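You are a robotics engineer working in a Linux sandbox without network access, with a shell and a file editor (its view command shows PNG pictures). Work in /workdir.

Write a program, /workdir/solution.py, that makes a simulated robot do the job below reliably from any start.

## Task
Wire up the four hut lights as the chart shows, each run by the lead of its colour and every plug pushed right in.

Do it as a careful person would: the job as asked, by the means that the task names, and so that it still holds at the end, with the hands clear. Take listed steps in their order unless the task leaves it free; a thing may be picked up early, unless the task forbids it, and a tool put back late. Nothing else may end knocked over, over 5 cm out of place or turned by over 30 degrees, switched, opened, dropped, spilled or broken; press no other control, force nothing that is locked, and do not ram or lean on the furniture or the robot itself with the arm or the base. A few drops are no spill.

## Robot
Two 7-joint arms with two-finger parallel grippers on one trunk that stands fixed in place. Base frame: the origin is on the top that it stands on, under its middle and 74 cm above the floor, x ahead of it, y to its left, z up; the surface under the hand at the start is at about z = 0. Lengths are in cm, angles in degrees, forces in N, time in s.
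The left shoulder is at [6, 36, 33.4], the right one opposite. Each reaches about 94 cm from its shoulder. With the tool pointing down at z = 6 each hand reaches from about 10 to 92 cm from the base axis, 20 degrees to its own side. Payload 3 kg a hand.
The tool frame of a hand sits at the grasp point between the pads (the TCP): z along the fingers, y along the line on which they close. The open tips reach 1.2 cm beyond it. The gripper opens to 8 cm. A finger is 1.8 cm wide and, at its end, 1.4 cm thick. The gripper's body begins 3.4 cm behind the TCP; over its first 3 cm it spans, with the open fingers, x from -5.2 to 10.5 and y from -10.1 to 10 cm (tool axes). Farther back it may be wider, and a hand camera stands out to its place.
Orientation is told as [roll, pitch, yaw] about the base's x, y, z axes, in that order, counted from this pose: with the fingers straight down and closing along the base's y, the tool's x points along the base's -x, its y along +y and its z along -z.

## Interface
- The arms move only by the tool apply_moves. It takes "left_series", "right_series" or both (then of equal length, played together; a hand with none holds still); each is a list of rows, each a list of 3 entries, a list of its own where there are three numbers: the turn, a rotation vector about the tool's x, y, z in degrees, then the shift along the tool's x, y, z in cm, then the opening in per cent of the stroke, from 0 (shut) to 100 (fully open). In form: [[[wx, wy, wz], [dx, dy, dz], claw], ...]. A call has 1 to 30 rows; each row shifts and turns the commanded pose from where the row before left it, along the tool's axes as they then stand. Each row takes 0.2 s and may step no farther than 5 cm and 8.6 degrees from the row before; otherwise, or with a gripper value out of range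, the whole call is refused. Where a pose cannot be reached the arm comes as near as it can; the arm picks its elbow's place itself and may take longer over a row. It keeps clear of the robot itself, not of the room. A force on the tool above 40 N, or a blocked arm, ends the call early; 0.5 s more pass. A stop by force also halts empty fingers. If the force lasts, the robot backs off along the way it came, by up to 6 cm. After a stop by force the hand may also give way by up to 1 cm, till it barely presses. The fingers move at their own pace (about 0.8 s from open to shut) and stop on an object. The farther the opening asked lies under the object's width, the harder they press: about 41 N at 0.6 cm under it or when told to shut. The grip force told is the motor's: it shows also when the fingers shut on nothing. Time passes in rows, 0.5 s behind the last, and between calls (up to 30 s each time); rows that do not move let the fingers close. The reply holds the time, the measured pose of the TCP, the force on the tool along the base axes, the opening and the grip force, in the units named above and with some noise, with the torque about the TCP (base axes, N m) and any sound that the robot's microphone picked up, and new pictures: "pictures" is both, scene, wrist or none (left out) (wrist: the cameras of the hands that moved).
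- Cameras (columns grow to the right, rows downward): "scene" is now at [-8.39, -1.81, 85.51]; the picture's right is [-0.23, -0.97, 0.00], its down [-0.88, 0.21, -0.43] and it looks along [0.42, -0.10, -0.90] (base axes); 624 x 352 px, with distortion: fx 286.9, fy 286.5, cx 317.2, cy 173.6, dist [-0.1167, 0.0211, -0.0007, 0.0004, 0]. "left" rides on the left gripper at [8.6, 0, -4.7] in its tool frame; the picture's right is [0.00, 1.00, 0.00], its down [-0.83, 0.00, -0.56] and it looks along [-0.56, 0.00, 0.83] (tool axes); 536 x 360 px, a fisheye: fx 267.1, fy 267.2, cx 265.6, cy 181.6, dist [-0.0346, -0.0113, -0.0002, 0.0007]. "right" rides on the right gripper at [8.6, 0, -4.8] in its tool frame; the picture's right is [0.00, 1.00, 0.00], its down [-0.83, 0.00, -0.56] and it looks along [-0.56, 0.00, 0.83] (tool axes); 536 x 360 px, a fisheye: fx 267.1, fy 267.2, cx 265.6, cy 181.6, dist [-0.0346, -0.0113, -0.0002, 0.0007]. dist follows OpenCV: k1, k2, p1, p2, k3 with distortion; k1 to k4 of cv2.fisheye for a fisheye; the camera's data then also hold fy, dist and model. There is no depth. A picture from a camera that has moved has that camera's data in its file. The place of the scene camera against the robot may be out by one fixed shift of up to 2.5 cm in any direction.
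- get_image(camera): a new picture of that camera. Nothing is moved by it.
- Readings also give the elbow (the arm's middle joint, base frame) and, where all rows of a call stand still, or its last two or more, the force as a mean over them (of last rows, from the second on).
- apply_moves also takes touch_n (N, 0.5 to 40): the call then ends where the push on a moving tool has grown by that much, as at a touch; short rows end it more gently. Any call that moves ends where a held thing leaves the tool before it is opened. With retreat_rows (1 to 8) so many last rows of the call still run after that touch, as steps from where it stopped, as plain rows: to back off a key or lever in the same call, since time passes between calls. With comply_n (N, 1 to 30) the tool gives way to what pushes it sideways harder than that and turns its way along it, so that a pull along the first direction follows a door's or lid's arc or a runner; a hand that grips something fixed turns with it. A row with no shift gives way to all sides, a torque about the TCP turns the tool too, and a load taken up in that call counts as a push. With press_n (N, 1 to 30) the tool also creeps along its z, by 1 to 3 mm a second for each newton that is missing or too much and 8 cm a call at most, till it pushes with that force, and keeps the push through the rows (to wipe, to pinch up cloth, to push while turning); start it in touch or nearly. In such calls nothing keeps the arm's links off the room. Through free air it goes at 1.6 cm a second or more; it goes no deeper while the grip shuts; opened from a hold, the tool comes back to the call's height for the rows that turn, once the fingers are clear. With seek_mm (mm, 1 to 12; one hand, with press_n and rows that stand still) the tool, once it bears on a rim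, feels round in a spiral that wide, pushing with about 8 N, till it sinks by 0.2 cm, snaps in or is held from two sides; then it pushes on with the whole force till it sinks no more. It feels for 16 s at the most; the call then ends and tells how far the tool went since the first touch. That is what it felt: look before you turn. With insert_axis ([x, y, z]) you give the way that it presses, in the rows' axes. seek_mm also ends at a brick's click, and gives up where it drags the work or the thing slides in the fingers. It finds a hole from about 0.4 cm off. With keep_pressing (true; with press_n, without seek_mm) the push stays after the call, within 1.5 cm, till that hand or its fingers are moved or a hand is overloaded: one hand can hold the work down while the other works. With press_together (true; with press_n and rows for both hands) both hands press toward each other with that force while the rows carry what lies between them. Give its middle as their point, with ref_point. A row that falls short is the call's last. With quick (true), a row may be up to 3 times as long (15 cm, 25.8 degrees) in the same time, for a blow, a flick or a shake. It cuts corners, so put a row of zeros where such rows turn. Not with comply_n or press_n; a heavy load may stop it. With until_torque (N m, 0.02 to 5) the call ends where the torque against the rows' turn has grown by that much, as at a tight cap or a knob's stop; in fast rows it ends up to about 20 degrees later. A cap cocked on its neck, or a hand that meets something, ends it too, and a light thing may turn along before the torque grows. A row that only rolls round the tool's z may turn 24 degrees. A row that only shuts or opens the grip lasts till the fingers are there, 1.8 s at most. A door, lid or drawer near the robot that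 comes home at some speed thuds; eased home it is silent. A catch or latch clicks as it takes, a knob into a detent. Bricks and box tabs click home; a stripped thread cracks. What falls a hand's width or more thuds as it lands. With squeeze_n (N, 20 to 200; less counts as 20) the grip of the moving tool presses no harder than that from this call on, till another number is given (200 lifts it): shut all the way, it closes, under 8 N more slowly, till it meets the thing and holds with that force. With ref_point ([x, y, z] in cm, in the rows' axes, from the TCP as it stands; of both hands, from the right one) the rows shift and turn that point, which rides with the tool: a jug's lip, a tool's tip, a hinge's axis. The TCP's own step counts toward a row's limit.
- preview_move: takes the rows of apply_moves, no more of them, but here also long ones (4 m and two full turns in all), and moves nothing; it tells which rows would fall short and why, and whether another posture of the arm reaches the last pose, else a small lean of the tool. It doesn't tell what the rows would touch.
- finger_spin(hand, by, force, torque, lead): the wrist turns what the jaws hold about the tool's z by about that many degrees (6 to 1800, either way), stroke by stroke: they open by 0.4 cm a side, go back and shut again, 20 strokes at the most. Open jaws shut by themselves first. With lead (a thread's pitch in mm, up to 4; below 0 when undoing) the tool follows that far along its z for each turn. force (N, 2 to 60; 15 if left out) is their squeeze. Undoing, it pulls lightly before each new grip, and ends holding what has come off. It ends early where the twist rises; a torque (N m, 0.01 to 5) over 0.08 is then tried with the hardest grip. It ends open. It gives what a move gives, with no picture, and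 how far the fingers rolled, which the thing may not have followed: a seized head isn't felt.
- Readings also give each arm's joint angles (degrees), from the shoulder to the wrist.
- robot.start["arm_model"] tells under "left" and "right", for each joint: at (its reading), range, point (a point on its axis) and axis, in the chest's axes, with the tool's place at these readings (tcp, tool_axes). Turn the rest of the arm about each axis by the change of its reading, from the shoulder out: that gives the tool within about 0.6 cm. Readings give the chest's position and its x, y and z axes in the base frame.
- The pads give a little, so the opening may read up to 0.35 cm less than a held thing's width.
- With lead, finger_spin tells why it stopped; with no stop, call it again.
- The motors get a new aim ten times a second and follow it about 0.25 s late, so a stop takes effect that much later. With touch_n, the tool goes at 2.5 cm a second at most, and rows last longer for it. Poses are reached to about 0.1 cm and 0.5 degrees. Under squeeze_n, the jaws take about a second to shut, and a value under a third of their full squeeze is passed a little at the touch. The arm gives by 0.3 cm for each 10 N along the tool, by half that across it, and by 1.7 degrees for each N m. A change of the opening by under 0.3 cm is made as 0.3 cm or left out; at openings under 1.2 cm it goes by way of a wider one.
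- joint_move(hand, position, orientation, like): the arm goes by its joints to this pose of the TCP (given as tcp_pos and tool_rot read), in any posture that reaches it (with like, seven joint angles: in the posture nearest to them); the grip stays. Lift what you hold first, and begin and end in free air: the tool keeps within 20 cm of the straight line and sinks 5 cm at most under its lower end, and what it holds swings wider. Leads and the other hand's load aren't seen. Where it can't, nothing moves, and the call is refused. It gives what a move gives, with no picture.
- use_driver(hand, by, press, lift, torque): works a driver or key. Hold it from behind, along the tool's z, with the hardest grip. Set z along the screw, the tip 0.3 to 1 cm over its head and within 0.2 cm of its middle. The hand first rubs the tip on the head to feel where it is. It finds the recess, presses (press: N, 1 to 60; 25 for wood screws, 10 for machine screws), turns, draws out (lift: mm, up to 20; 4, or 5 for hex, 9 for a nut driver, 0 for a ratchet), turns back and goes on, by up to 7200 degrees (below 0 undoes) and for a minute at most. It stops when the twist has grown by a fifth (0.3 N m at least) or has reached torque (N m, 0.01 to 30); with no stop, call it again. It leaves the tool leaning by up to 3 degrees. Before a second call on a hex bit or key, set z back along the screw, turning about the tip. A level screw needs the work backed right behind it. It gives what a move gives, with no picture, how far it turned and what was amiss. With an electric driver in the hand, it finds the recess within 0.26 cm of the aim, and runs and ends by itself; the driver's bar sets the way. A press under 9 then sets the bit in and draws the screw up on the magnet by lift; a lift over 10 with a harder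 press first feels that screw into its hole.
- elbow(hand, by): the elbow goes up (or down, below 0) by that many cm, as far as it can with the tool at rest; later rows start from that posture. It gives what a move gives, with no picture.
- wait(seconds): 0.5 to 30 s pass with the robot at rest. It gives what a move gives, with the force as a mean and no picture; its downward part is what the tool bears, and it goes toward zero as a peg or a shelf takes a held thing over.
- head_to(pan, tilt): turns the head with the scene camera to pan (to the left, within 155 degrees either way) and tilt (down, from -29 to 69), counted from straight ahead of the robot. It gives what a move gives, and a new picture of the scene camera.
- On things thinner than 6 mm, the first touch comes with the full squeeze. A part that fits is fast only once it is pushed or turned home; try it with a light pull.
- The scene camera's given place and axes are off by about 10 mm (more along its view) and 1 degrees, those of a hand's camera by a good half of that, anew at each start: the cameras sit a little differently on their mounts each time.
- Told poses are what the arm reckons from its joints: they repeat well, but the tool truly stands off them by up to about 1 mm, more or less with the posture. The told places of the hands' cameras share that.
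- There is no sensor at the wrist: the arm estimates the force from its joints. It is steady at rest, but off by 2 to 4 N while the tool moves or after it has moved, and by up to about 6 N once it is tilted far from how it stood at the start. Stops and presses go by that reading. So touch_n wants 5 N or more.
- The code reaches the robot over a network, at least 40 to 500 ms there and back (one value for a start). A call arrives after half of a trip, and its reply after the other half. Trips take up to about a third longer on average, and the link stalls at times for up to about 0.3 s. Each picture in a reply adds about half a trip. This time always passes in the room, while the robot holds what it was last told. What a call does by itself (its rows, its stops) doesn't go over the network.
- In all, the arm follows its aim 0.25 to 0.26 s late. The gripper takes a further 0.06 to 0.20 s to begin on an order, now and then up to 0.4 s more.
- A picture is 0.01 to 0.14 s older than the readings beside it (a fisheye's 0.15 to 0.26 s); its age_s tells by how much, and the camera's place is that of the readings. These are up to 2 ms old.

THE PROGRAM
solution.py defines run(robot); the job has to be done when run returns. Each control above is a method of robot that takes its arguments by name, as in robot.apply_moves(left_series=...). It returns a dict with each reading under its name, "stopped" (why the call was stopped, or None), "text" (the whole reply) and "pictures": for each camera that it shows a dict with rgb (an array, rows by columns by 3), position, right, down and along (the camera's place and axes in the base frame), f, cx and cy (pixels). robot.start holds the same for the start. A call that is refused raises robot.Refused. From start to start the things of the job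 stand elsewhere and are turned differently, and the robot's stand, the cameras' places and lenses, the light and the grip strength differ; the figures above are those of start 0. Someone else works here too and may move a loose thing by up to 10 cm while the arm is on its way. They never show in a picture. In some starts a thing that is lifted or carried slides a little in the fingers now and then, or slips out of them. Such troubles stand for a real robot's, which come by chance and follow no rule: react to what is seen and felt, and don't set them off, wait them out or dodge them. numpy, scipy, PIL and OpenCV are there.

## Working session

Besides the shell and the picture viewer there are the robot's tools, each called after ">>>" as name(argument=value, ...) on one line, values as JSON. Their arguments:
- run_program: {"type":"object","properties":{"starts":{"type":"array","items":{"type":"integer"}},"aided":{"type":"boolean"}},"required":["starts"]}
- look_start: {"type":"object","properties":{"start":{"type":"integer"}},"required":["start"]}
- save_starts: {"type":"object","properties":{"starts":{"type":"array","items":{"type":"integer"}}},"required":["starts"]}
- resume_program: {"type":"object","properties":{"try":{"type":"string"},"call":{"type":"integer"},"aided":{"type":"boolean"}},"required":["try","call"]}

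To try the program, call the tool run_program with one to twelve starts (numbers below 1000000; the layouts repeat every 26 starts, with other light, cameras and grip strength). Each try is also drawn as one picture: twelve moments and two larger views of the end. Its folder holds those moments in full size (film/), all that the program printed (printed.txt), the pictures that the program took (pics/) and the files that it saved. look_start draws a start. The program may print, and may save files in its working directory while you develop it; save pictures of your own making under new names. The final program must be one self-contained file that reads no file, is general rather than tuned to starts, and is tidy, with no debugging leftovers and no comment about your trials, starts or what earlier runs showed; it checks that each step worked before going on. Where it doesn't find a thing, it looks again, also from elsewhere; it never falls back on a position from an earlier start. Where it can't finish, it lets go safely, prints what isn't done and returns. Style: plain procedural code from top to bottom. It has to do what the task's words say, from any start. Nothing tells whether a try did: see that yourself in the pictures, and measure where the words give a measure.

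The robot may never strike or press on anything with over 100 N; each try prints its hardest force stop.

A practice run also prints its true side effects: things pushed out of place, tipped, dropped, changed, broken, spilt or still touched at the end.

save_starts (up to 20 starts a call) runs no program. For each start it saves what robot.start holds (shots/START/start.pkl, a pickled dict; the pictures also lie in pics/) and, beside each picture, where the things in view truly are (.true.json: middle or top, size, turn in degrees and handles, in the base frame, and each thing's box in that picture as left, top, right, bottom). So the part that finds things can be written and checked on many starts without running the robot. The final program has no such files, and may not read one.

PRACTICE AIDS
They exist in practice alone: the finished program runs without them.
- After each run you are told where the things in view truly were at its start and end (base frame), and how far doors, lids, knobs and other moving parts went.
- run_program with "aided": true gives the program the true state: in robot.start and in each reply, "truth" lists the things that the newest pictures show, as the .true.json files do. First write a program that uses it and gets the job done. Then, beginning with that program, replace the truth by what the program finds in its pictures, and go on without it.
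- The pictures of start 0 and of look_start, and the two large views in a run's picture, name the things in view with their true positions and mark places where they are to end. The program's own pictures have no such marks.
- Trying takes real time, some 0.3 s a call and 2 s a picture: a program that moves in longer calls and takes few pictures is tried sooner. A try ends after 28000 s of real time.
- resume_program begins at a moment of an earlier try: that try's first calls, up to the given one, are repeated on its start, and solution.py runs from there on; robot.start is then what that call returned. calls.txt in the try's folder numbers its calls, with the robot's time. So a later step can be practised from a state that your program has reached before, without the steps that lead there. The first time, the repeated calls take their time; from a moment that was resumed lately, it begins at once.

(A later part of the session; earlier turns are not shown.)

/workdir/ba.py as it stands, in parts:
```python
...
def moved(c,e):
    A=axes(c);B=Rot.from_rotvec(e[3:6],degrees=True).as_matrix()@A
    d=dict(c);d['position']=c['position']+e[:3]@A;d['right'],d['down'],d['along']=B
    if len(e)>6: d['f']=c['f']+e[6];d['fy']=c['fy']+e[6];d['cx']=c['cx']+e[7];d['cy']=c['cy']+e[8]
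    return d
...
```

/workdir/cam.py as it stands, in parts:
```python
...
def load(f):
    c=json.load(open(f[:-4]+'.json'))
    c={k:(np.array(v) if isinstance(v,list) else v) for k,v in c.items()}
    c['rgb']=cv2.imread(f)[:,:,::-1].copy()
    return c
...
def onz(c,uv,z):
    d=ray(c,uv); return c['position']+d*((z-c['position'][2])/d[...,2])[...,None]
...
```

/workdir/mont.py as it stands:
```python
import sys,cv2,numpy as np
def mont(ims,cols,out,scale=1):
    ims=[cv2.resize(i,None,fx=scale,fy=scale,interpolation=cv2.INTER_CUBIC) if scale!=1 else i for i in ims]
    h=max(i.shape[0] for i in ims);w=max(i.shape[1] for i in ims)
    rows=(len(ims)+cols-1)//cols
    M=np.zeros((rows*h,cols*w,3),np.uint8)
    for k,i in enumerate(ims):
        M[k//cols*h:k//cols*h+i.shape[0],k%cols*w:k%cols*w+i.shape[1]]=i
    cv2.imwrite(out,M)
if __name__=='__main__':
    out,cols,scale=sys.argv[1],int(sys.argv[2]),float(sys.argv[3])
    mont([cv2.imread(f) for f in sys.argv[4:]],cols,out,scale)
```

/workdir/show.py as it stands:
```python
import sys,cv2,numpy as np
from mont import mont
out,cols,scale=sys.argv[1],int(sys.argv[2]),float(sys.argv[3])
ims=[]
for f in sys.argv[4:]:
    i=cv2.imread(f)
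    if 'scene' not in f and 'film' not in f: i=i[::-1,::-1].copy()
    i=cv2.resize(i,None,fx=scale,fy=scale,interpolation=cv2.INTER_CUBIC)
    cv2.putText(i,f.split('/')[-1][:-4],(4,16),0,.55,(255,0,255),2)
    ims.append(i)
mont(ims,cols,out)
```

View /workdir/v/a.png

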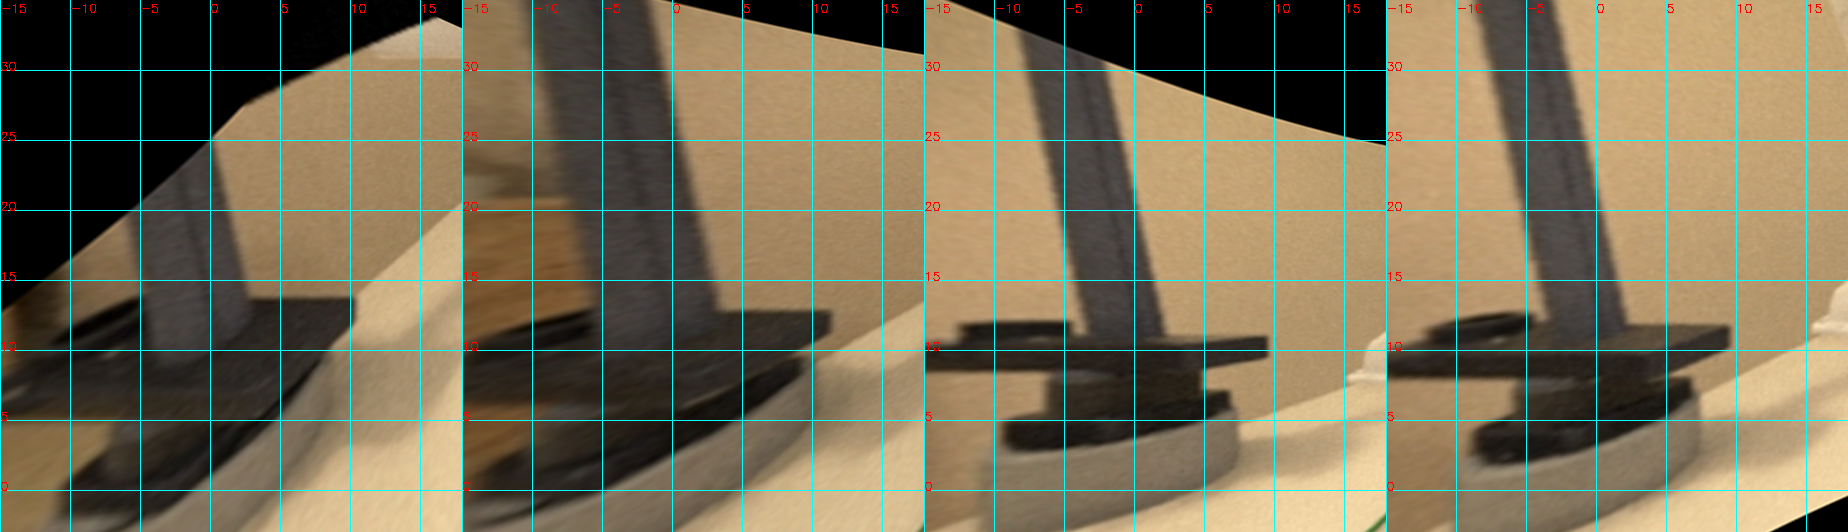

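```bash
mkdir -p /workdir/src; cd /workdir/src; cat > p0_head.py <<'E'
"""Wire up four hut lights: every lead's two plugs go into the sockets that the chart names.

Lengths are in cm, angles in degrees, forces in N, all in the robot's base frame.
"""
import cv2
import numpy as np
from scipy import ndimage
from scipy.optimize import least_squares
from scipy.spatial.transform import Rotation

HANDS = ("left", "right")
OTHER = {"left": "right", "right": "left"}
UP = np.array([0.0, 0.0, 1.0])

# A plug, measured along its axis from the middle of its barrel.
PLUG_RADIUS, BARREL_HALF, PIN_END, BOOT_END = 0.7, 1.3, 2.2, -2.3
CORD_RADIUS, CORD_LENGTH = 0.18, 48.0
SOCKET_HEIGHT, SOCKET_RADIUS = 2.6, 0.3

# What the program knows: filled in by run().
world = {}


class Setback(Exception):
    """A step did not work; the caller may try it in another way."""


def unit(v):
    return v / np.linalg.norm(v, axis=-1, keepdims=True)


def heading(yaw):
    return np.array([np.cos(np.radians(yaw)), np.sin(np.radians(yaw)), 0.0])


def yaw_of(v):
    return float(np.degrees(np.arctan2(v[1], v[0])))


def wrap(angle):
    return (angle + 180) % 360 - 180


E
cat > p1_kin.py <<'E'
# ---------------------------------------------------------------- arm geometry

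TOOL_DOWN = np.diag([-1.0, 1.0, -1.0])
SHOULDER = {"left": np.array([6.0, 36.0, 33.4]), "right": np.array([6.0, -36.0, 33.4])}
JOINT_SIGN = {"left": np.array([-1.0, 1, -1, 1, -1, 1, -1]), "right": np.ones(7)}
JOINT_MIN = np.array([-164.0, -99, -164, 6, -164, -33, -209])
JOINT_MAX = np.array([164.0, 99, 164, 174, 164, 179, 119])
UPPER_ARM, FOREARM, WRIST = np.array([[8.25, 0, 31.6], [-8.25, 0, 38.4], [-8.8, 0, 20.7]])

# Balls that wrap the arm: link, x, y, z in that link's frame, radius.
ARM_BALLS = np.array([
    (0, 0, 0, -33, 8.0), (0, 0, 0, -25, 7.0), (0, 0, 0, -16, 6.3), (0, 0, 0, -8, 6.5), (1, 0, -6, 0, 6.5),
    (1, 0, 6, 0, 6.5), (2, 0, 0, 8, 6.3), (2, 0, 0, 15, 6.3), (2, 0, 0, 22, 6.3), (2, 4, 3, 27, 6.3),
    (3, 0, -5.5, 0, 6.3), (3, 0, 5.5, 0, 6.3), (3, -4, -3, 4, 6.3), (4, 0, 0, -31, 6.2), (4, 0, 0, -26, 6.2),
    (4, 0, 0, -21, 6.2), (4, 0, 6, -17, 4.5), (4, 0, 8, -12, 3.8), (4, 0, 8, -7, 4.0), (4, 0, 8, 0, 5.2),
    (4, 0, 3, 0, 5.2), (5, 0, -1, 0, 5.3), (5, -8.8, 0, -4, 4.8), (5, -8.8, 0, 0, 4.8), (5, -8.8, 0, 6, 4.5),
    (6, 0, 5.5, -13, 3.3), (6, 0, -5.5, -13, 3.3)])
ARM_LINKS = ARM_BALLS[:, 0].astype(int)
FIXED_BALLS, WRIST_BALLS = 6, 18

# Balls that wrap the gripper's body, the block on its front and the camera at its back.
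HAND_BALLS = np.array(
    [(x, y, -4.4, 1.0) for x in (-1.2, 1.2) for y in np.linspace(-9.1, 9.1, 13)]
    + [(0, y, z, 2.3) for y in np.linspace(-8, 8, 5) for z in (-6, -9)]
    + [(-4.9, y, z, 0.3) for y in (-1.4, 0, 1.4) for z in (-4.4, -5.8, -7.3)]
    + [(-3.6, 0, -5.8, 1.6), (8.8, 0, -6.0, 1.8), (5, 0, -7.5, 1.0)])


def hand_balls(gap):
    """The gripper's balls with its fingers open by gap."""
    finger = [(x, y, z, 0.3) for x in (-0.6, 0.6) for y in (0.3, 1.1) for z in (0.85, -0.6)] + [(0, 1.7, -2.5, 1.1)]
    both = [(x, side * (y + gap / 2), z, r) for side in (-1, 1) for x, y, z, r in finger]
    return np.vstack([HAND_BALLS, both])


def tool_axes(yaw, tilt=0.0, roll=0.0):
    """Fingers down, the camera behind them as seen along yaw, the hand leaning back by tilt."""
    return Rotation.from_euler("ZXY", [yaw, roll, -tilt], degrees=True).as_matrix() @ TOOL_DOWN


def turn_about(axis, angles):
    """Rotation matrices about y (axis 1) or z (axis 2); angles in radians."""
    i, j = (axis + 1) % 3, (axis + 2) % 3
    m = np.zeros((len(angles), 3, 3))
    m[:, axis, axis] = 1
    m[:, i, i] = m[:, j, j] = np.cos(angles)
    m[:, j, i] = np.sin(angles)
    m[:, i, j] = -m[:, j, i]
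    return m


def link_frames(hand, postures):
    """Axes and origins of the seven links for each posture; the last link is the tool."""
    angles = np.radians(np.atleast_2d(postures) * JOINT_SIGN[hand])
    axes = [turn_about(2, angles[:, 0])]
    for i in range(1, 7):
        axes.append(axes[-1] @ turn_about(1 if i % 2 else 2, angles[:, i]))
    shoulder = np.tile(SHOULDER[hand], (len(angles), 1))
    elbow = shoulder + axes[2] @ UPPER_ARM
    wrist = elbow + axes[3] @ FOREARM
    origins = [shoulder, shoulder, shoulder, elbow, wrist, wrist, wrist + axes[5] @ WRIST]
    return np.stack(axes, 1), np.stack(origins, 1)


def postures_for(hand, position, axes, step=3.0):
    """All postures that put the tool at this pose, sampled over the last joint."""
    q7 = np.radians(np.arange(JOINT_MIN[6], JOINT_MAX[6], step)) * JOINT_SIGN[hand][6]
    link6 = axes @ turn_about(2, -q7)
    reach = position - link6 @ WRIST - SHOULDER[hand]
    upper, fore = np.linalg.norm(UPPER_ARM), np.linalg.norm(FOREARM)
    cos4 = ((reach ** 2).sum(1) - upper ** 2 - fore ** 2) / (2 * upper * fore)
    q4 = np.arccos(np.clip(cos4, -1, 1)) + np.arctan(UPPER_ARM[0] / UPPER_ARM[2]) - np.arctan(FOREARM[0] / FOREARM[2])
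    in4, in6 = turn_about(1, -q4) @ UPPER_ARM + FOREARM, np.einsum("nji,nj->ni", link6, reach)
    sin5 = -in6[:, 1] / in4[:, 0]
    keep = np.tile(np.flatnonzero((abs(cos4) < 1) & (abs(sin5) < 1)), 2)
    q7, link6, q4, in4, in6, q5 = q7[keep], link6[keep], q4[keep], in4[keep], in6[keep], np.arcsin(sin5[keep])
    q5[len(keep) // 2:] = np.pi - q5[len(keep) // 2:]
    q6 = np.arctan2(in4[:, 0] * np.cos(q5), in4[:, 2]) - np.arctan2(in6[:, 0], in6[:, 2])
    m = link6 @ turn_about(1, -q6) @ turn_about(2, -q5) @ turn_about(1, -q4)
    q1, q3 = np.arctan2(m[:, 1, 2], m[:, 0, 2]), np.arctan2(m[:, 2, 1], -m[:, 2, 0])
    q2 = np.arccos(np.clip(m[:, 2, 2], -1, 1))
    found = np.vstack([np.stack([q1, q2, q3, q4, q5, q6, q7], 1),
                       np.stack([q1 + np.pi, -q2, q3 + np.pi, q4, q5, q6, q7], 1)])
    found = (np.degrees(found) * JOINT_SIGN[hand] - JOINT_MIN) % 360 + JOINT_MIN
    return found[(found <= JOINT_MAX).all(1)]


def arm_balls(hand, postures, gap):
    """Middles (posture, ball, xyz) and radii of the balls of the arm and then of its gripper."""
    axes, origins = link_frames(hand, postures)
    gripper = hand_balls(gap)
    arm = origins[:, ARM_LINKS] + np.einsum("nbij,bj->nbi", axes[:, ARM_LINKS], ARM_BALLS[:, 1:4])
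    tool = origins[:, 6, None] + gripper[:, :3] @ axes[:, 6].transpose(0, 2, 1)
    return np.concatenate([arm, tool], 1), np.concatenate([ARM_BALLS[:, 4], gripper[:, 3]])


# ---------------------------------------------------------------- room to move

# Balls that wrap the trunk: its foot, the plate on that, and the pole that leans back.
TRUNK_BALLS = np.array([(0, 0, 2, 6.5), (4, 0, 9.5, 4.0), (-5, 0, 9.5, 6.0)]
                       + [(-0.17 * (z - 10), 0, z, 3.5) for z in range(10, 90, 5)])


def block(middle, yaw, size):
    """An upright box as an obstacle."""
    return np.array([*middle, yaw, *np.asarray(size) / 2], float)


def room_distance(points):
    """Distance from each point to the nearest box or wall; below zero inside."""
    boxes = np.array(list(world["blocks"].values()))
    offset = points[..., None, :] - boxes[:, :3]
    cos, sin = np.cos(np.radians(boxes[:, 3])), np.sin(np.radians(boxes[:, 3]))
    outside = abs(np.stack([offset[..., 0] * cos + offset[..., 1] * sin,
                            offset[..., 1] * cos - offset[..., 0] * sin, offset[..., 2]], -1)) - boxes[:, 4:]
    return (np.linalg.norm(np.maximum(outside, 0), axis=-1) + np.minimum(outside.max(-1), 0)).min(-1)


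def ball_distance(middles, radii, others, other_radii):
    """For each posture, the least gap between two sets of balls."""
    square = ((middles ** 2).sum(-1)[..., None] + (others ** 2).sum(-1)[..., None, :]
              - 2 * middles @ np.swapaxes(others, -1, -2))
    return (np.sqrt(np.maximum(square, 0)) - radii[:, None] - other_radii).min((-1, -2))


def hand_room(position, axes, gap):
    """How far the gripper at this pose stays off the boxes, the walls and the robot's fixed parts."""
    balls = hand_balls(gap)
    middles, radii = position + balls[:, :3] @ axes.T, balls[:, 3]
    posts = np.vstack([TRUNK_BALLS] + [np.c_[SHOULDER[h] + ARM_BALLS[:3, 1:4], ARM_BALLS[:3, 4]] for h in HANDS])
    return min((room_distance(middles) - radii).min(), ball_distance(middles, radii, posts[:, :3], posts[:, 3]) - 1.5)


def clearances(hand, postures, gap, other_posture=None):
    """For each posture the gaps left: gripper to the room and the table, then the arm's with their margins."""
    postures = np.atleast_2d(postures)
    middles, radii = arm_balls(hand, postures, gap)
    other, other_radii = arm_balls(OTHER[hand], joints(OTHER[hand]) if other_posture is None else other_posture, 8.0)
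    count = len(ARM_BALLS)
    room = room_distance(middles[:, FIXED_BALLS:]) - radii[FIXED_BALLS:]
    far, far_radii = middles[:, WRIST_BALLS:], radii[WRIST_BALLS:]
    return np.stack([
        room[:, count - FIXED_BALLS:].min(1),
        (middles[:, count:, 2] - radii[count:]).min(1),
        room[:, :count - FIXED_BALLS].min(1) - 2.0,
        ball_distance(middles, radii, TRUNK_BALLS[:, :3], TRUNK_BALLS[:, 3]) - 1.5,
        ball_distance(far, far_radii, middles[:, :FIXED_BALLS + 2], radii[:FIXED_BALLS + 2]) - 1.0,
        ball_distance(middles[:, FIXED_BALLS:], radii[FIXED_BALLS:], other[0], other_radii) - 2.0,
        (np.minimum(postures - JOINT_MIN, JOINT_MAX - postures).min(1) - 1.5) / 2.5], 1)


def good_postures(hand, poses, gap, other_posture=None):
    """Postures at the first pose that also serve the later ones, each with a cost that grows near obstacles."""
    start = last = postures_for(hand, *poses[0])
    cost = np.zeros(len(start))
    for k, pose in enumerate(poses):
        if k and len(start):
            there = postures_for(hand, *pose)
            if not len(there):
                return start[:0], cost[:0]
            apart = np.linalg.norm(last[:, None] - there, axis=-1)
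            keep = apart.min(1) < 25 + 6 * np.linalg.norm(pose[0] - poses[k - 1][0])
            start, cost, last = start[keep], cost[keep], there[apart.argmin(1)[keep]]
        if not len(start):
            break
        gaps = clearances(hand, last, gap, other_posture)[:, 2:]
        keep = gaps.min(1) > 0
        start, cost, last = start[keep], np.maximum(cost, np.exp(-gaps / 2).sum(1))[keep], last[keep]
    return start, cost


def bend_path(hand, guess, line, gap, margins):
    """Move each posture of guess a little, so that it is clear and (with line) has the tool on that line."""
    def misfit(postures, count):
        parts = [np.maximum(np.tile(margins, (count, 1)) - clearances(hand, postures, gap), 0) * 2]
        if line is not None:
            parts.append(link_frames(hand, postures)[1][:, 6] - np.tile(line, (count, 1)))
        return np.hstack(parts).reshape(count, len(guess), -1)

    path = guess.copy()
    for _ in range(10):
        tries = misfit((path + np.vstack([np.zeros(7), np.eye(7) * 0.2])[:, None]).reshape(-1, 7), 8)
        if abs(tries[0]).max() < 0.2:
            break
        slope = ((tries[1:] - tries[0]) / 0.2).transpose(1, 2, 0)
        normal = slope.transpose(0, 2, 1) @ slope + 0.01 * np.eye(7)
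        step = np.linalg.solve(normal, slope.transpose(0, 2, 1) @ tries[0][..., None])[..., 0]
        path = np.clip(path - np.clip(step, -8, 8), JOINT_MIN + 1, JOINT_MAX - 1)
    return path


def plan_path(hand, start, goal, gap, carrying, detour=None):
    """Corner postures of a clear way from start to goal, or None. A carried thing goes in a straight line."""
    corners = np.array([start, goal] if detour is None else [start, detour, goal])
    ends = link_frames(hand, corners[[0, -1]])[1][:, 6]
    along = np.r_[0, np.cumsum(abs(np.diff(corners, axis=0)).max(1) + 1e-6)]
    share = np.linspace(0, 1, int(max(along[-1] / 12, np.linalg.norm(ends[1] - ends[0]) / 4)) + 3)
    path = np.stack([np.interp(share * along[-1], along, corners[:, j]) for j in range(7)], 1)
    line = ends[0] + share[1:-1, None] * (ends[1] - ends[0]) if carrying else None
    least = np.minimum([1.0, 2.5, 0, 0, 0, 0, -0.5], clearances(hand, corners[[0, -1]], gap).min(0) - 0.3)
    margins = np.tile(least + [1.5, 1.0, 1.5, 1.5, 1.0, 2.0, 1.0], (len(path) - 2, 1))
    path[1:-1] = bend_path(hand, path[1:-1], line, gap, margins)

    def straight(i, j):
        parts = np.linspace(0, 1, int(abs(path[j] - path[i]).max() / 3) + 3)[:, None]
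        between = path[i] + parts * (path[j] - path[i])
        tool = link_frames(hand, between)[1][:, 6]
        chord = ends if carrying else tool[[0, -1]]
        way = chord[1] - chord[0]
        stray = tool - chord[0] - np.clip((tool - chord[0]) @ way / (way @ way + 1e-6), 0, 1)[:, None] * way
        return (np.linalg.norm(stray, axis=1).max() < (2.5 if carrying else 12)
                and tool[:, 2].min() > min(tool[0, 2], tool[-1, 2]) - 3
                and (clearances(hand, between, gap) > least).all())

    route, i = [], 0
    while i < len(path) - 1:
        if not straight(i, i + 1):
            return None
        j = i + 1
        while j < len(path) - 1 and straight(i, j + 1):
            j += 1
        route.append(path[j])
        i = j
    return route


def plan_travel(hand, start, goals, costs, gap, carrying):
    """A route to one of the goal postures, the cheapest and nearest first; None if there is none."""
    order = np.argsort(costs + np.linalg.norm(goals - start, axis=1) / 250)
    picks = []
    for i in order:
        if len(picks) < 5 and all(abs(goals[i] - goals[j]).max() > 25 for j in picks):
            picks.append(i)
    chance = np.random.default_rng(0)
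    for spread in (0, 0.3, 0.6, 0.6, 1.0, 1.0):
        for i in picks:
            detour = None
            if spread:
                detour = (start + goals[i]) / 2 + spread * chance.normal(0, 1, 7) * [30, 20, 30, 15, 50, 40, 50]
                detour = np.clip(detour + spread * np.array([0, -20, 0, -20, 0, 30, 0]), JOINT_MIN + 8, JOINT_MAX - 8)
            route = plan_path(hand, start, goals[i], gap, carrying, detour)
            if route:
                return route
    return None


E
cat > p2_move.py <<'E'
# ---------------------------------------------------------------- moving

def note(reply):
    """Keep the readings of a reply."""
    if "left_tcp_pos" in reply:
        world["reading"] = reply
    return reply


def reading(hand, name):
    return np.array(world["reading"][f"{hand}_{name}"], float)


def joints(hand):
    return reading(hand, "joint angles")


def finger_gap(hand):
    return float(reading(hand, "finger_gap"))


def tool_pose(hand):
    axes = Rotation.from_euler("xyz", reading(hand, "tool_rot"), degrees=True).as_matrix() @ TOOL_DOWN
    return reading(hand, "tcp_pos"), axes


def play(robot, hand, rows, **options):
    """Play rows of (turn, shift) with the opening that this hand was last given."""
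    series = [[[float(v) for v in turn], [float(v) for v in shift], world["opening"][hand]] for turn, shift in rows]
    return note(robot.apply_moves(**{f"{hand}_series": series}, **options))


def set_fingers(robot, hand, gap):
    world["opening"][hand] = float(np.clip(gap / 0.08, 0, 100))
    play(robot, hand, [(np.zeros(3), np.zeros(3))])


def glide(robot, hand, position, axes=None, step=2.0, **options):
    """Move the tool in a straight line; tells whether it got there."""
    start, now = tool_pose(hand)
    turn = Rotation.from_matrix(now.T @ (now if axes is None else axes)).as_rotvec(degrees=True)
    count = int(min(30, max(np.linalg.norm(position - start) / step, np.linalg.norm(turn) / 6) + 1))
    rows = []
    for _ in range(count):
        rows.append((turn / count, now.T @ (position - start) / count))
        now = now @ Rotation.from_rotvec(turn / count, degrees=True).as_matrix()
    reply = play(robot, hand, rows, **options)
    return not reply["stopped"] and np.linalg.norm(tool_pose(hand)[0] - position) < 0.5


def follow(robot, hand, route):
    """Take the arm through the postures of a route; tells whether it got through."""
    for posture in route:
        axes, origins = link_frames(hand, posture)
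        angles = Rotation.from_matrix(axes[0, 6] @ TOOL_DOWN).as_euler("xyz", degrees=True)
        try:
            reply = note(robot.joint_move(hand=hand, position=origins[0, 6].tolist(), orientation=angles.tolist(),
                                          like=posture.tolist()))
        except robot.Refused as why:
            print("DBG refused", hand, posture.round(), clearances(hand, posture, 2).round(1), why)
            return False
        if reply["stopped"] or abs(joints(hand) - posture).max() > 15:
            print("DBG follow", hand, posture.round(), joints(hand), reply["stopped"])
            return False
    return True


def travel(robot, hand, goals, costs, carrying=False):
    """Take the arm through free air to one of the goal postures."""
    for _ in range(4):
        route = plan_travel(hand, joints(hand), goals, costs, finger_gap(hand), carrying) if len(goals) else None
        if not route:
            break
        if follow(robot, hand, route):
            return
        costs = costs + 2.0 * (abs(goals - route[-1]).max(1) < 25)
    raise Setback(f"the {hand} arm found no way")


def go(robot, hand, poses, carrying=False):
    """Travel to the first of these tool poses, in a posture that also serves the others."""
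    travel(robot, hand, *good_postures(hand, poses, finger_gap(hand)), carrying)


E
cat > dbg.py <<'E'
# ---- debugging helpers
import pickle, time
np.set_printoptions(precision=2, suppress=True, linewidth=200)
NSNAP=[0]
def snap(robot,cam,name=''):
    r=robot.get_image(camera=cam)
    pickle.dump({'pic':r['pictures'][cam],'truth':r.get('truth'),'last':{k:v for k,v in world['reading'].items() if k!='pictures'}},open(f's{NSNAP[0]:03d}_{cam}{name}.pkl','wb'))
    NSNAP[0]+=1
    return r
def extra(r): return [l for l in r['text'].split('\n') if l.split(':')[0] not in r or l.startswith(('left hand','right hand'))]
def st(h,tag=''):
    r=world['reading']
    print(tag,'t',r['t'],h,r[h+'_tcp_pos'],r[h+'_tool_rot'],'F',r[h+'_contact_force'],r.get(h+'_mean force'),'M',r[h+'_moment'],'gap',r[h+'_finger_gap'],'J',r[h+'_joint angles'],[l for l in r['text'].split('\n') if not l.startswith(('t:','left_','right_','chest','head','left joints','right joints'))])
def init0(robot):
    world.update(reading=robot.start,opening={h:(100.0 if robot.start[h+'_finger_gap']>7.5 else 0.0) for h in HANDS},blocks={})
    B=world['blocks']
    for n,y in (('red',19.9),('yellow',10.9),('green',-33.2),('blue',-43.2)):
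        B[n]=block([39.54+3.3,y,2],0,[6.6,6.6,4]); B[n+'top']=block([39.54+3.3,y,5.7],0,[5.8,7,11.4])
    B['cells']=block([39.54+3.3,1.9,2],0,[6.6,6.6,4]);B['dimmer']=block([39.54+3.3,-13.6,2.7],0,[6.6,21,5.4])
    B['chart']=block([62,-7,13.5],0,[24,46,27]);B['wall']=block([0,-109,100],0,[400,100,400])
PARK={'left':np.array([-20,-30,0,110,0,90,-20.]),'right':np.array([0,-35,0,110,0,90,0.])}
E
cat > ../ex.py <<'E'
def run(robot):
    init0(robot)
    t0=time.time()
    travel(robot,'left',PARK['left'][None],np.zeros(1)); st('left')
    h='right'
    R=tool_axes(90,30); P=np.array([26.1,8.9+.1-.7,1.85])
    go(robot,h,[(P+[0,0,6],R),(P,R)]); st(h,'hover')
    set_fingers(robot,h,2.4)
    glide(robot,h,P+[0,0,1],R); st(h)
    glide(robot,h,P-[0,0,1],R,touch_n=5); st(h,'touch'); snap(robot,h)
    glide(robot,h,tool_pose(h)[0]+[0,0,.1],R); st(h)
    set_fingers(robot,h,0); st(h,'shut'); snap(robot,h)
    zg=tool_pose(h)[0][2]
    glide(robot,h,P+[0,0,6],R); st(h,'lift')
    R=tool_axes(0,30); T=np.array([39.54-1.3-.7,10.91,2.6+zg-.7])
    go(robot,h,[(T+[-4,0,4],R),(T+[-1.3,0,0],R),(T,R)],True); st(h,'pre'); snap(robot,h)
    glide(robot,h,T+[-1.4,0,0],R); st(h)
    glide(robot,h,T+[-1.4,0,0],R); st(h); snap(robot,h)
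    ax=(R.T@[1,0,0]).tolist()
    play(robot,h,[(np.zeros(3),np.zeros(3))]*3,press_n=20,seek_mm=4,insert_axis=ax); st(h,'seek'); snap(robot,h)
    note(robot.wait(seconds=.5)); st(h,'wait')
    set_fingers(robot,h,2.6); st(h,'open'); print(snap(robot,h)['truth'][1:3])
    glide(robot,h,T+[-2,0,4],R); st(h); print(snap(robot,h)['truth'][1:3])
    R=tool_axes(50,20)
    go(robot,h,[(T+[-4,-4,5],R)]); st(h); print(snap(robot,h)['truth'][1:3])
    print('real',time.time()-t0)
E
cd ..; cat src/p0_head.py src/p1_kin.py src/p2_move.py src/dbg.py ex.py > solution.py
```

```text
(no output)
```

>>> run_program(starts=[0], aided=true)

```text
start 0: the program crashed; ended at 5 s after 4 calls; force stops 1, the hardest at 40 N; side effects: none; picture: runs/008_start0/film.png
truly, at the start (base frame, cm): black lead middle [26.6, -17.6, 0.3]; black plug middle [26.1, 8.9, 0.7], turned 180.0 degrees; black plug middle [26.4, -44.0, 0.7], turned -1.0 degrees; yellow lead middle [35.3, -24.1, 0.3]; yellow plug middle [33.1, 2.4, 0.7], turned 3.0 degrees; yellow plug middle [37.6, -50.7, 0.7], turned -173.0 degrees; blue lead middle [31.3, -12.9, 0.3]; blue plug middle [36.8, 12.6, 0.7], turned 157.0 degrees; blue plug middle [29.9, -39.5, 0.7], turned -21.0 degrees; red lead middle [28.5, 0.0, 0.3]; red plug middle [32.7, 26.2, 0.7], turned -26.0 degrees; red plug middle [24.4, -26.2, 0.7], turned 178.0 degrees; green lead middle [21.1, -14.3, 0.3]; green plug middle [19.6, 12.3, 0.7], turned -2.0 degrees; green plug middle [22.6, -40.8, 0.7], turned -171.0 degrees; wiring chart middle [60.2, -7.2, 13.3], turned -85.0 degrees
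truly, at the end (base frame, cm): black lead middle [26.6, -17.6, 0.3]; black plug middle [26.1, 8.9, 0.7], turned 180.0 degrees; black plug middle [26.4, -44.0, 0.7], turned -1.0 degrees; yellow lead middle [35.3, -24.1, 0.3]; yellow plug middle [33.1, 2.4, 0.7], turned 3.0 degrees; yellow plug middle [37.6, -50.7, 0.7], turned -173.0 degrees; blue lead middle [31.3, -12.9, 0.3]; blue plug middle [36.8, 12.6, 0.7], turned 157.0 degrees; blue plug middle [29.9, -39.5, 0.7], turned -21.0 degrees; red lead middle [28.5, 0.0, 0.3]; red plug middle [32.7, 26.2, 0.7], turned -26.0 degrees; red plug middle [24.4, -26.2, 0.7], turned 178.0 degrees; green lead middle [21.1, -14.3, 0.3]; green plug middle [19.6, 12.3, 0.7], turned -2.0 degrees; green plug middle [22.6, -40.8, 0.7], turned -171.0 degrees; wiring chart middle [60.2, -7.2, 13.3], turned -85.0 degrees
DBG follow left [-20. -30.   0. 110.   0.  90. -20.] [27.6 19.3  3.  87.1 -1.6 73.5 30.8] stopped (left hand): the force on the tool passed its limit at 40 N (the readings are from after the stop); the commanded pose is now the measured one
DBG follow left [-20. -30.   0. 110.   0.  90. -20.] [27.3 19.   2.9 87.4 -1.7 73.7 30.2] stopped (left hand): the arm was blocked (hand on something outside); the commanded pose is now the measured one
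DBG follow left [-20. -30.   0. 110.   0.  90. -20.] [27.2 18.4  2.9 88.1 -1.9 73.9 29.8] stopped (left hand): the arm was blocked (hand on something outside); the commanded pose is now the measured one
DBG follow left [-20. -30.   0. 110.   0.  90. -20.] [26.9 18.1  2.9 88.5 -1.8 74.4 29.3] stopped (left hand): the arm was blocked; the commanded pose is now the measured one
Traceback (most recent call last):
  File "solution.py", line 398, in run
    travel(robot,'left',PARK['left'][None],np.zeros(1)); st('left')
    ~~~~~~^^^^^^^^^^^^^^^^^^^^^^^^^^^^^^^^^^^^^^^^^^^^^
  File "solution.py", line 366, in travel
    raise Setback(f"the {hand} arm found no way")
<run_path>.Setback: the left arm found no way
```

```bash
cd /workdir; python3 -c "
from ba import *
c=moved(load('shots/0/pics/000_right.png'),np.load('e0_right.npy'))
for uv in ((300,220),(197,218),(180,120),(171,50),(372,114),(358,218)): print(uv,onz(c,np.array(uv),0))
import json
for s in range(26):
    t=[x for x in json.load(open(f'shots/{s}/pics/000_scene.true.json'))['things'] if 'chart' in x['name']][0]
    print(s,t['centre'],t['size'],t['yaw'],end=' | ')
"
sed -i "s/B\['wall'\]=/B['back']=block([39.54+27+50,0,100],0,[100,400,400]);B['wall']=/" src/dbg.py
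python3 - <<'E'
s=open('ex.py').read()
s=s.replace("    travel(robot,'left',PARK","    glide(robot,'left',np.array([45,5,36.]),step=4)\n    travel(robot,'left',PARK")
open('ex.py','w').write(s)
E
cat src/p0_head.py src/p1_kin.py src/p2_move.py src/dbg.py ex.py > solution.py
```

```text
(300, 220) [ 74.304 -38.045   0.   ]
(197, 218) [ 74.345 -57.887   0.   ]
(180, 120) [ 54.284 -58.084   0.   ]
(171, 50) [ 43.178 -58.464   0.   ]
(372, 114) [ 52.56  -28.421   0.   ]
(358, 218) [ 73.939 -26.358   0.   ]
0 [60.2, -7.2, 13.3] [42.0, 19.3, 26.5] -85.0 | 1 [60.1, -9.2, 13.3] [42.0, 19.3, 26.5] -84.0 | 2 [59.6, -21.2, 13.3] [42.0, 19.3, 26.5] -90.0 | 3 [59.1, -5.9, 13.3] [42.0, 19.3, 26.5] -88.0 | 4 [58.6, -20.3, 13.3] [42.0, 19.3, 26.5] -91.0 | 5 [59.9, -19.0, 13.3] [42.0, 19.3, 26.5] -92.0 | 6 [61.1, -11.7, 13.3] [42.0, 19.3, 26.5] -92.0 | 7 [61.0, -11.6, 13.3] [42.0, 19.3, 26.5] -86.0 | 8 [60.8, -12.0, 13.3] [42.0, 19.3, 26.5] -88.0 | 9 [54.2, -6.9, 13.3] [42.0, 19.3, 26.5] -87.0 | 10 [62.6, -23.6, 13.3] [42.0, 19.3, 26.5] -88.0 | 11 [58.3, -8.7, 13.3] [42.0, 19.3, 26.5] -92.0 | 12 [62.4, -21.7, 13.3] [42.0, 19.3, 26.5] -90.0 | 13 [58.3, -12.7, 13.3] [42.0, 19.3, 26.5] -93.0 | 14 [62.2, -15.7, 13.3] [42.0, 19.3, 26.5] -90.0 | 15 [62.1, -13.9, 13.3] [42.0, 19.3, 26.5] -92.0 | 16 [62.0, -19.2, 13.3] [42.0, 19.3, 26.5] -87.0 | 17 [60.4, -7.2, 13.3] [42.0, 19.3, 26.5] -87.0 | 18 [60.9, -20.2, 13.3] [42.0, 19.3, 26.5] -96.0 | 19 [60.7, -11.1, 13.3] [42.0, 19.3, 26.5] -97.0 | 20 [62.8, -7.4, 13.3] [42.0, 19.3, 26.5] -91.0 | 21 [60.5, -10.1, 13.3] [42.0, 19.3, 26.5] -89.0 | 22 [62.2, -3.7, 13.3] [42.0, 19.3, 26.5] -91.0 | 23 [60.2, -5.7, 13.3] [42.0, 19.3, 26.5] -86.0 | 24 [60.6, -22.9, 13.3] [42.0, 19.3, 26.5] -86.0 | 25 [55.2, -3.4, 13.3] [42.0, 19.3, 26.5] -88.0 | 
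```

>>> run_program(starts=[0], aided=true)

```text
start 0: the program crashed; ended at 7 s after 5 calls; force stops 1, the hardest at 40 N; side effects: none; picture: runs/009_start0/film.png
truly, at the start (base frame, cm): black lead middle [26.6, -17.6, 0.3]; black plug middle [26.1, 8.9, 0.7], turned 180.0 degrees; black plug middle [26.4, -44.0, 0.7], turned -1.0 degrees; yellow lead middle [35.3, -24.1, 0.3]; yellow plug middle [33.1, 2.4, 0.7], turned 3.0 degrees; yellow plug middle [37.6, -50.7, 0.7], turned -173.0 degrees; blue lead middle [31.3, -12.9, 0.3]; blue plug middle [36.8, 12.6, 0.7], turned 157.0 degrees; blue plug middle [29.9, -39.5, 0.7], turned -21.0 degrees; red lead middle [28.5, 0.0, 0.3]; red plug middle [32.7, 26.2, 0.7], turned -26.0 degrees; red plug middle [24.4, -26.2, 0.7], turned 178.0 degrees; green lead middle [21.1, -14.3, 0.3]; green plug middle [19.6, 12.3, 0.7], turned -2.0 degrees; green plug middle [22.6, -40.8, 0.7], turned -171.0 degrees; wiring chart middle [60.2, -7.2, 13.3], turned -85.0 degrees
truly, at the end (base frame, cm): black lead middle [26.6, -17.6, 0.3]; black plug middle [26.1, 8.9, 0.7], turned 180.0 degrees; black plug middle [26.4, -44.0, 0.7], turned -1.0 degrees; yellow lead middle [35.3, -24.1, 0.3]; yellow plug middle [33.1, 2.4, 0.7], turned 3.0 degrees; yellow plug middle [37.6, -50.7, 0.7], turned -173.0 degrees; blue lead middle [31.3, -12.9, 0.3]; blue plug middle [36.8, 12.6, 0.7], turned 157.0 degrees; blue plug middle [29.9, -39.5, 0.7], turned -21.0 degrees; red lead middle [28.5, 0.0, 0.3]; red plug middle [32.7, 26.2, 0.7], turned -26.0 degrees; red plug middle [24.4, -26.2, 0.7], turned 178.0 degrees; green lead middle [21.1, -14.3, 0.3]; green plug middle [19.6, 12.3, 0.7],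 turned -2.0 degrees; green plug middle [22.6, -40.8, 0.7], turned -171.0 degrees; wiring chart middle [60.2, -7.2, 13.3], turned -85.0 degrees
DBG follow left [-20. -30.   0. 110.   0.  90. -20.] [ 28.5 -11.9   3.4 123.6  -0.1  67.5  31.3] stopped (left hand): the force on the tool passed its limit at 40 N (the readings are from after the stop); the commanded pose is now the measured one
DBG follow left [-20. -30.   0. 110.   0.  90. -20.] [ 28.4 -11.9   3.4 123.6  -0.2  67.8  30.9] stopped (left hand): the arm was blocked (hand on something outside); the commanded pose is now the measured one
DBG follow left [-20. -30.   0. 110.   0.  90. -20.] [ 28.4 -12.    3.3 123.6  -0.5  68.3  30.1] stopped (left hand): the arm was blocked (hand on something outside); the commanded pose is now the measured one
DBG follow left [-20. -30.   0. 110.   0.  90. -20.] [ 28.4 -12.2   3.3 123.7  -0.7  68.8  29.5] stopped (left hand): the arm was blocked (hand on something outside); the commanded pose is now the measured one
Traceback (most recent call last):
  File "solution.py", line 399, in run
    travel(robot,'left',PARK['left'][None],np.zeros(1)); st('left')
    ~~~~~~^^^^^^^^^^^^^^^^^^^^^^^^^^^^^^^^^^^^^^^^^^^^^
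  File "solution.py", line 366, in travel
    raise Setback(f"the {hand} arm found no way")
<run_path>.Setback: the left arm found no way
```

```bash
cd /workdir; python3 -c "
exec(open('src/p0_head.py').read()+open('src/p1_kin.py').read())
np.set_printoptions(precision=1,suppress=True)
for q in ([27.6,19.3,3,87.1,-1.6,73.5,30.8],[28.5,-11.9,3.4,123.6,-0.1,67.5,31.3],[30.1,22.7,4,85.1,-1.6,72.4,34.2]):
    m,r=arm_balls('left',np.array(q),8);print(link_frames('left',np.array(q))[1][0,[3,4,6]]); top=m[0,:,2]+r; print([(i,m[0,i],top[i]) for i in (10,11,15,19,20,21)])
"; python3 show.py v/a.png 2 1.4 runs/009_start0/film/11*.png runs/004_start0/pics/007_left.png runs/007_start0/pics/011_left.png runs/004_start0/pics/009_left.png
```

```text
[[21.9 27.2 60.5]
 [55.7  7.3 57.6]
 [63.4  2.9 36.9]]
[(10, array([19.2, 22.4, 60.6]), np.float64(66.89624106504552)), (11, array([24.7, 31.9, 60.4]), np.float64(66.70596541030379)), (15, array([38.4, 17.6, 63.5]), np.float64(69.7103845017645)), (19, array([59.8, 14.2, 57.7]), np.float64(62.86666534032426)), (20, array([57.2,  9.9, 57.6]), np.float64(62.81919566179675)), (21, array([55.2,  6.4, 57.6]), np.float64(62.881219918974736))]
[[ 7.1 34.8 66. ]
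 [40.1 14.5 59.5]
 [47.9  9.9 38.9]]
[(10, array([ 4.2, 30.2, 66. ]), np.float64(72.25181335774668)), (11, array([10. , 39.5, 66.1]), np.float64(72.38633480471934)), (15, array([23.4, 24.7, 67.2]), np.float64(73.4439069138408)), (19, array([44.3, 21.3, 59.6]), np.float64(64.78368039981174)), (20, array([41.7, 17. , 59.5]), np.float64(64.71442792631804)), (21, array([39.5, 13.6, 59.5]), np.float64(64.75902594752307))]
[[22.8 25.6 59.4]
 [55.3  3.8 55.5]
 [62.5 -1.2 34.8]]
[(10, array([19.8, 21. , 59.5]), np.float64(65.82429111726091)), (11, array([25.9, 30.1, 59.2]), np.float64(65.52817722546087)), (15, array([38.7, 15. , 61.9]), np.float64(68.12783796427541)), (19, array([59.8, 10.4, 55.5]), np.float64(60.72529598836283)), (20, array([56.9,  6.2, 55.5]), np.float64(60.72692687984135)), (21, array([54.7,  2.9, 55.5]), np.float64(60.82823159302417))]
```

View /workdir/v/a.png

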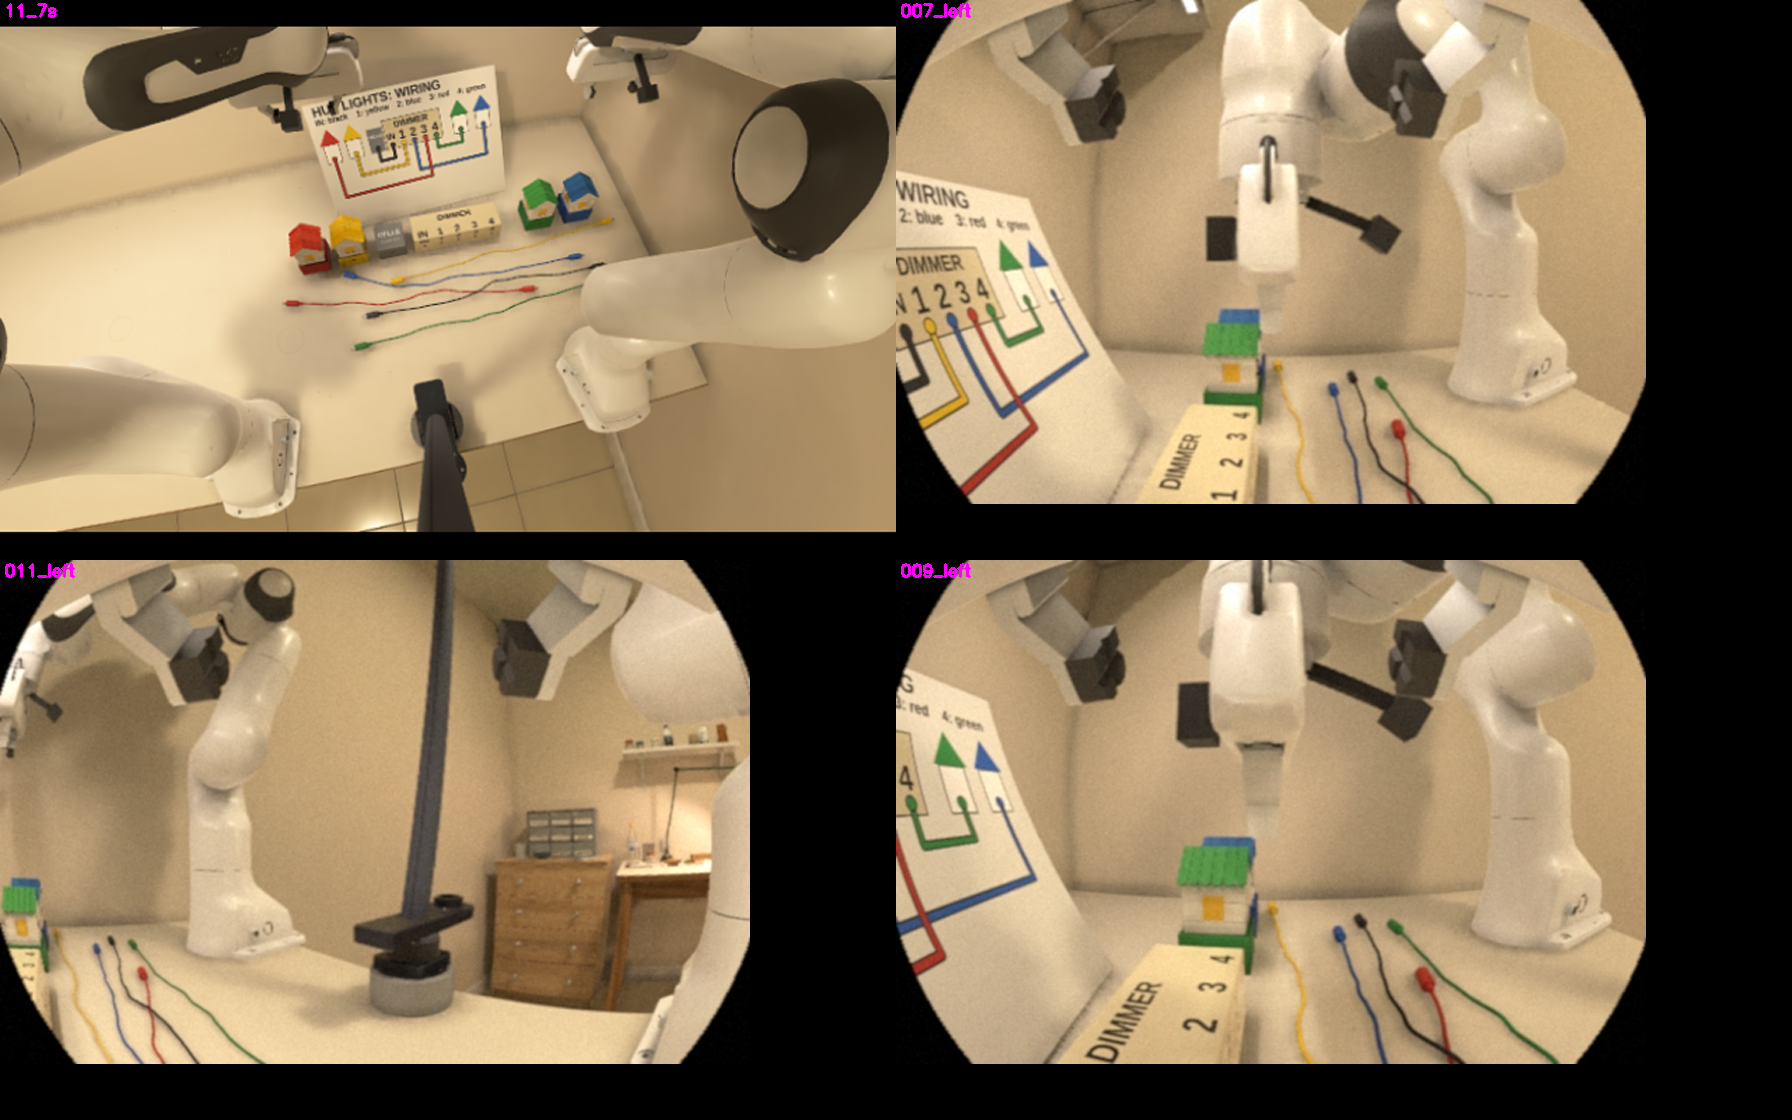

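```bash
cd /workdir; cp ex.py ex_ins.py; cat > ex.py <<'E'
def run(robot):
    init0(robot)
    glide(robot,'left',np.array([40,20,28.]),step=4)
    glide(robot,'right',np.array([40,-30,26.]),step=4)
    for p,t in ((0,20),(35,25),(-30,35),(0,69)):
        note(robot.head_to(pan=p,tilt=t))
    world['blocks']['shelf']=block([80,0,80],0,[80,400,44])
    for P,R in (([33,10,35],tool_axes(-90,70)),([33,0,40],tool_axes(-60,85)),([33,15,35],tool_axes(-40,90))):
        try: go(robot,'left',[(np.array(P,float),R)]); snap(robot,'left')
        except Setback as e: print(e)
E
cat src/p0_head.py src/p1_kin.py src/p2_move.py src/dbg.py ex.py > solution.py
```

```text
(no output)
```

>>> run_program(starts=[0])

```text
start 0: the program ran to its end; ended at 23 s after 12 calls; force stops 0; side effects: none; picture: runs/010_start0/film.png
truly, at the start (base frame, cm): black lead middle [26.6, -17.6, 0.3]; black plug middle [26.1, 8.9, 0.7], turned 180.0 degrees; black plug middle [26.4, -44.0, 0.7], turned -1.0 degrees; yellow lead middle [35.3, -24.1, 0.3]; yellow plug middle [33.1, 2.4, 0.7], turned 3.0 degrees; yellow plug middle [37.6, -50.7, 0.7], turned -173.0 degrees; blue lead middle [31.3, -12.9, 0.3]; blue plug middle [36.8, 12.6, 0.7], turned 157.0 degrees; blue plug middle [29.9, -39.5, 0.7], turned -21.0 degrees; red lead middle [28.5, 0.0, 0.3]; red plug middle [32.7, 26.2, 0.7], turned -26.0 degrees; red plug middle [24.4, -26.2, 0.7], turned 178.0 degrees; green lead middle [21.1, -14.3, 0.3]; green plug middle [19.6, 12.3, 0.7], turned -2.0 degrees; green plug middle [22.6, -40.8, 0.7], turned -171.0 degrees; wiring chart middle [60.2, -7.2, 13.3], turned -85.0 degrees
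truly, at the end (base frame, cm): black lead middle [26.6, -17.6, 0.3]; black plug middle [26.1, 8.9, 0.7], turned 180.0 degrees; black plug middle [26.4, -44.0, 0.7], turned -1.0 degrees; yellow lead middle [35.3, -24.1, 0.3]; yellow plug middle [33.1, 2.4, 0.7], turned 3.0 degrees; yellow plug middle [37.6, -50.7, 0.7], turned -173.0 degrees; blue lead middle [31.3, -12.9, 0.3]; blue plug middle [36.8, 12.6, 0.7], turned 157.0 degrees; blue plug middle [29.9, -39.5, 0.7], turned -21.0 degrees; red lead middle [28.5, 0.0, 0.3]; red plug middle [32.7, 26.2, 0.7], turned -26.0 degrees; red plug middle [24.4, -26.2, 0.7], turned 178.0 degrees; green lead middle [21.1, -14.3, 0.3]; green plug middle [19.6, 12.3, 0.7], turned -2.0 degrees; green plug middle [22.6, -40.8, 0.7], turned -171.0 degrees; wiring chart middle [60.2, -7.2, 13.3], turned -85.0 degrees
DBG follow left [ 88. -96. -88. 170. -65.  28. -26.] [ 85.5 -82.2 -81.2 173.2 -41.7  17.1 -41.4] None
the left arm found no way
```

```bash
cd /workdir; P=runs/010_start0/pics; python3 show.py v/a.png 3 1 $(ls $P/*.png | grep -v 000_)
```

```text
(no output)
```

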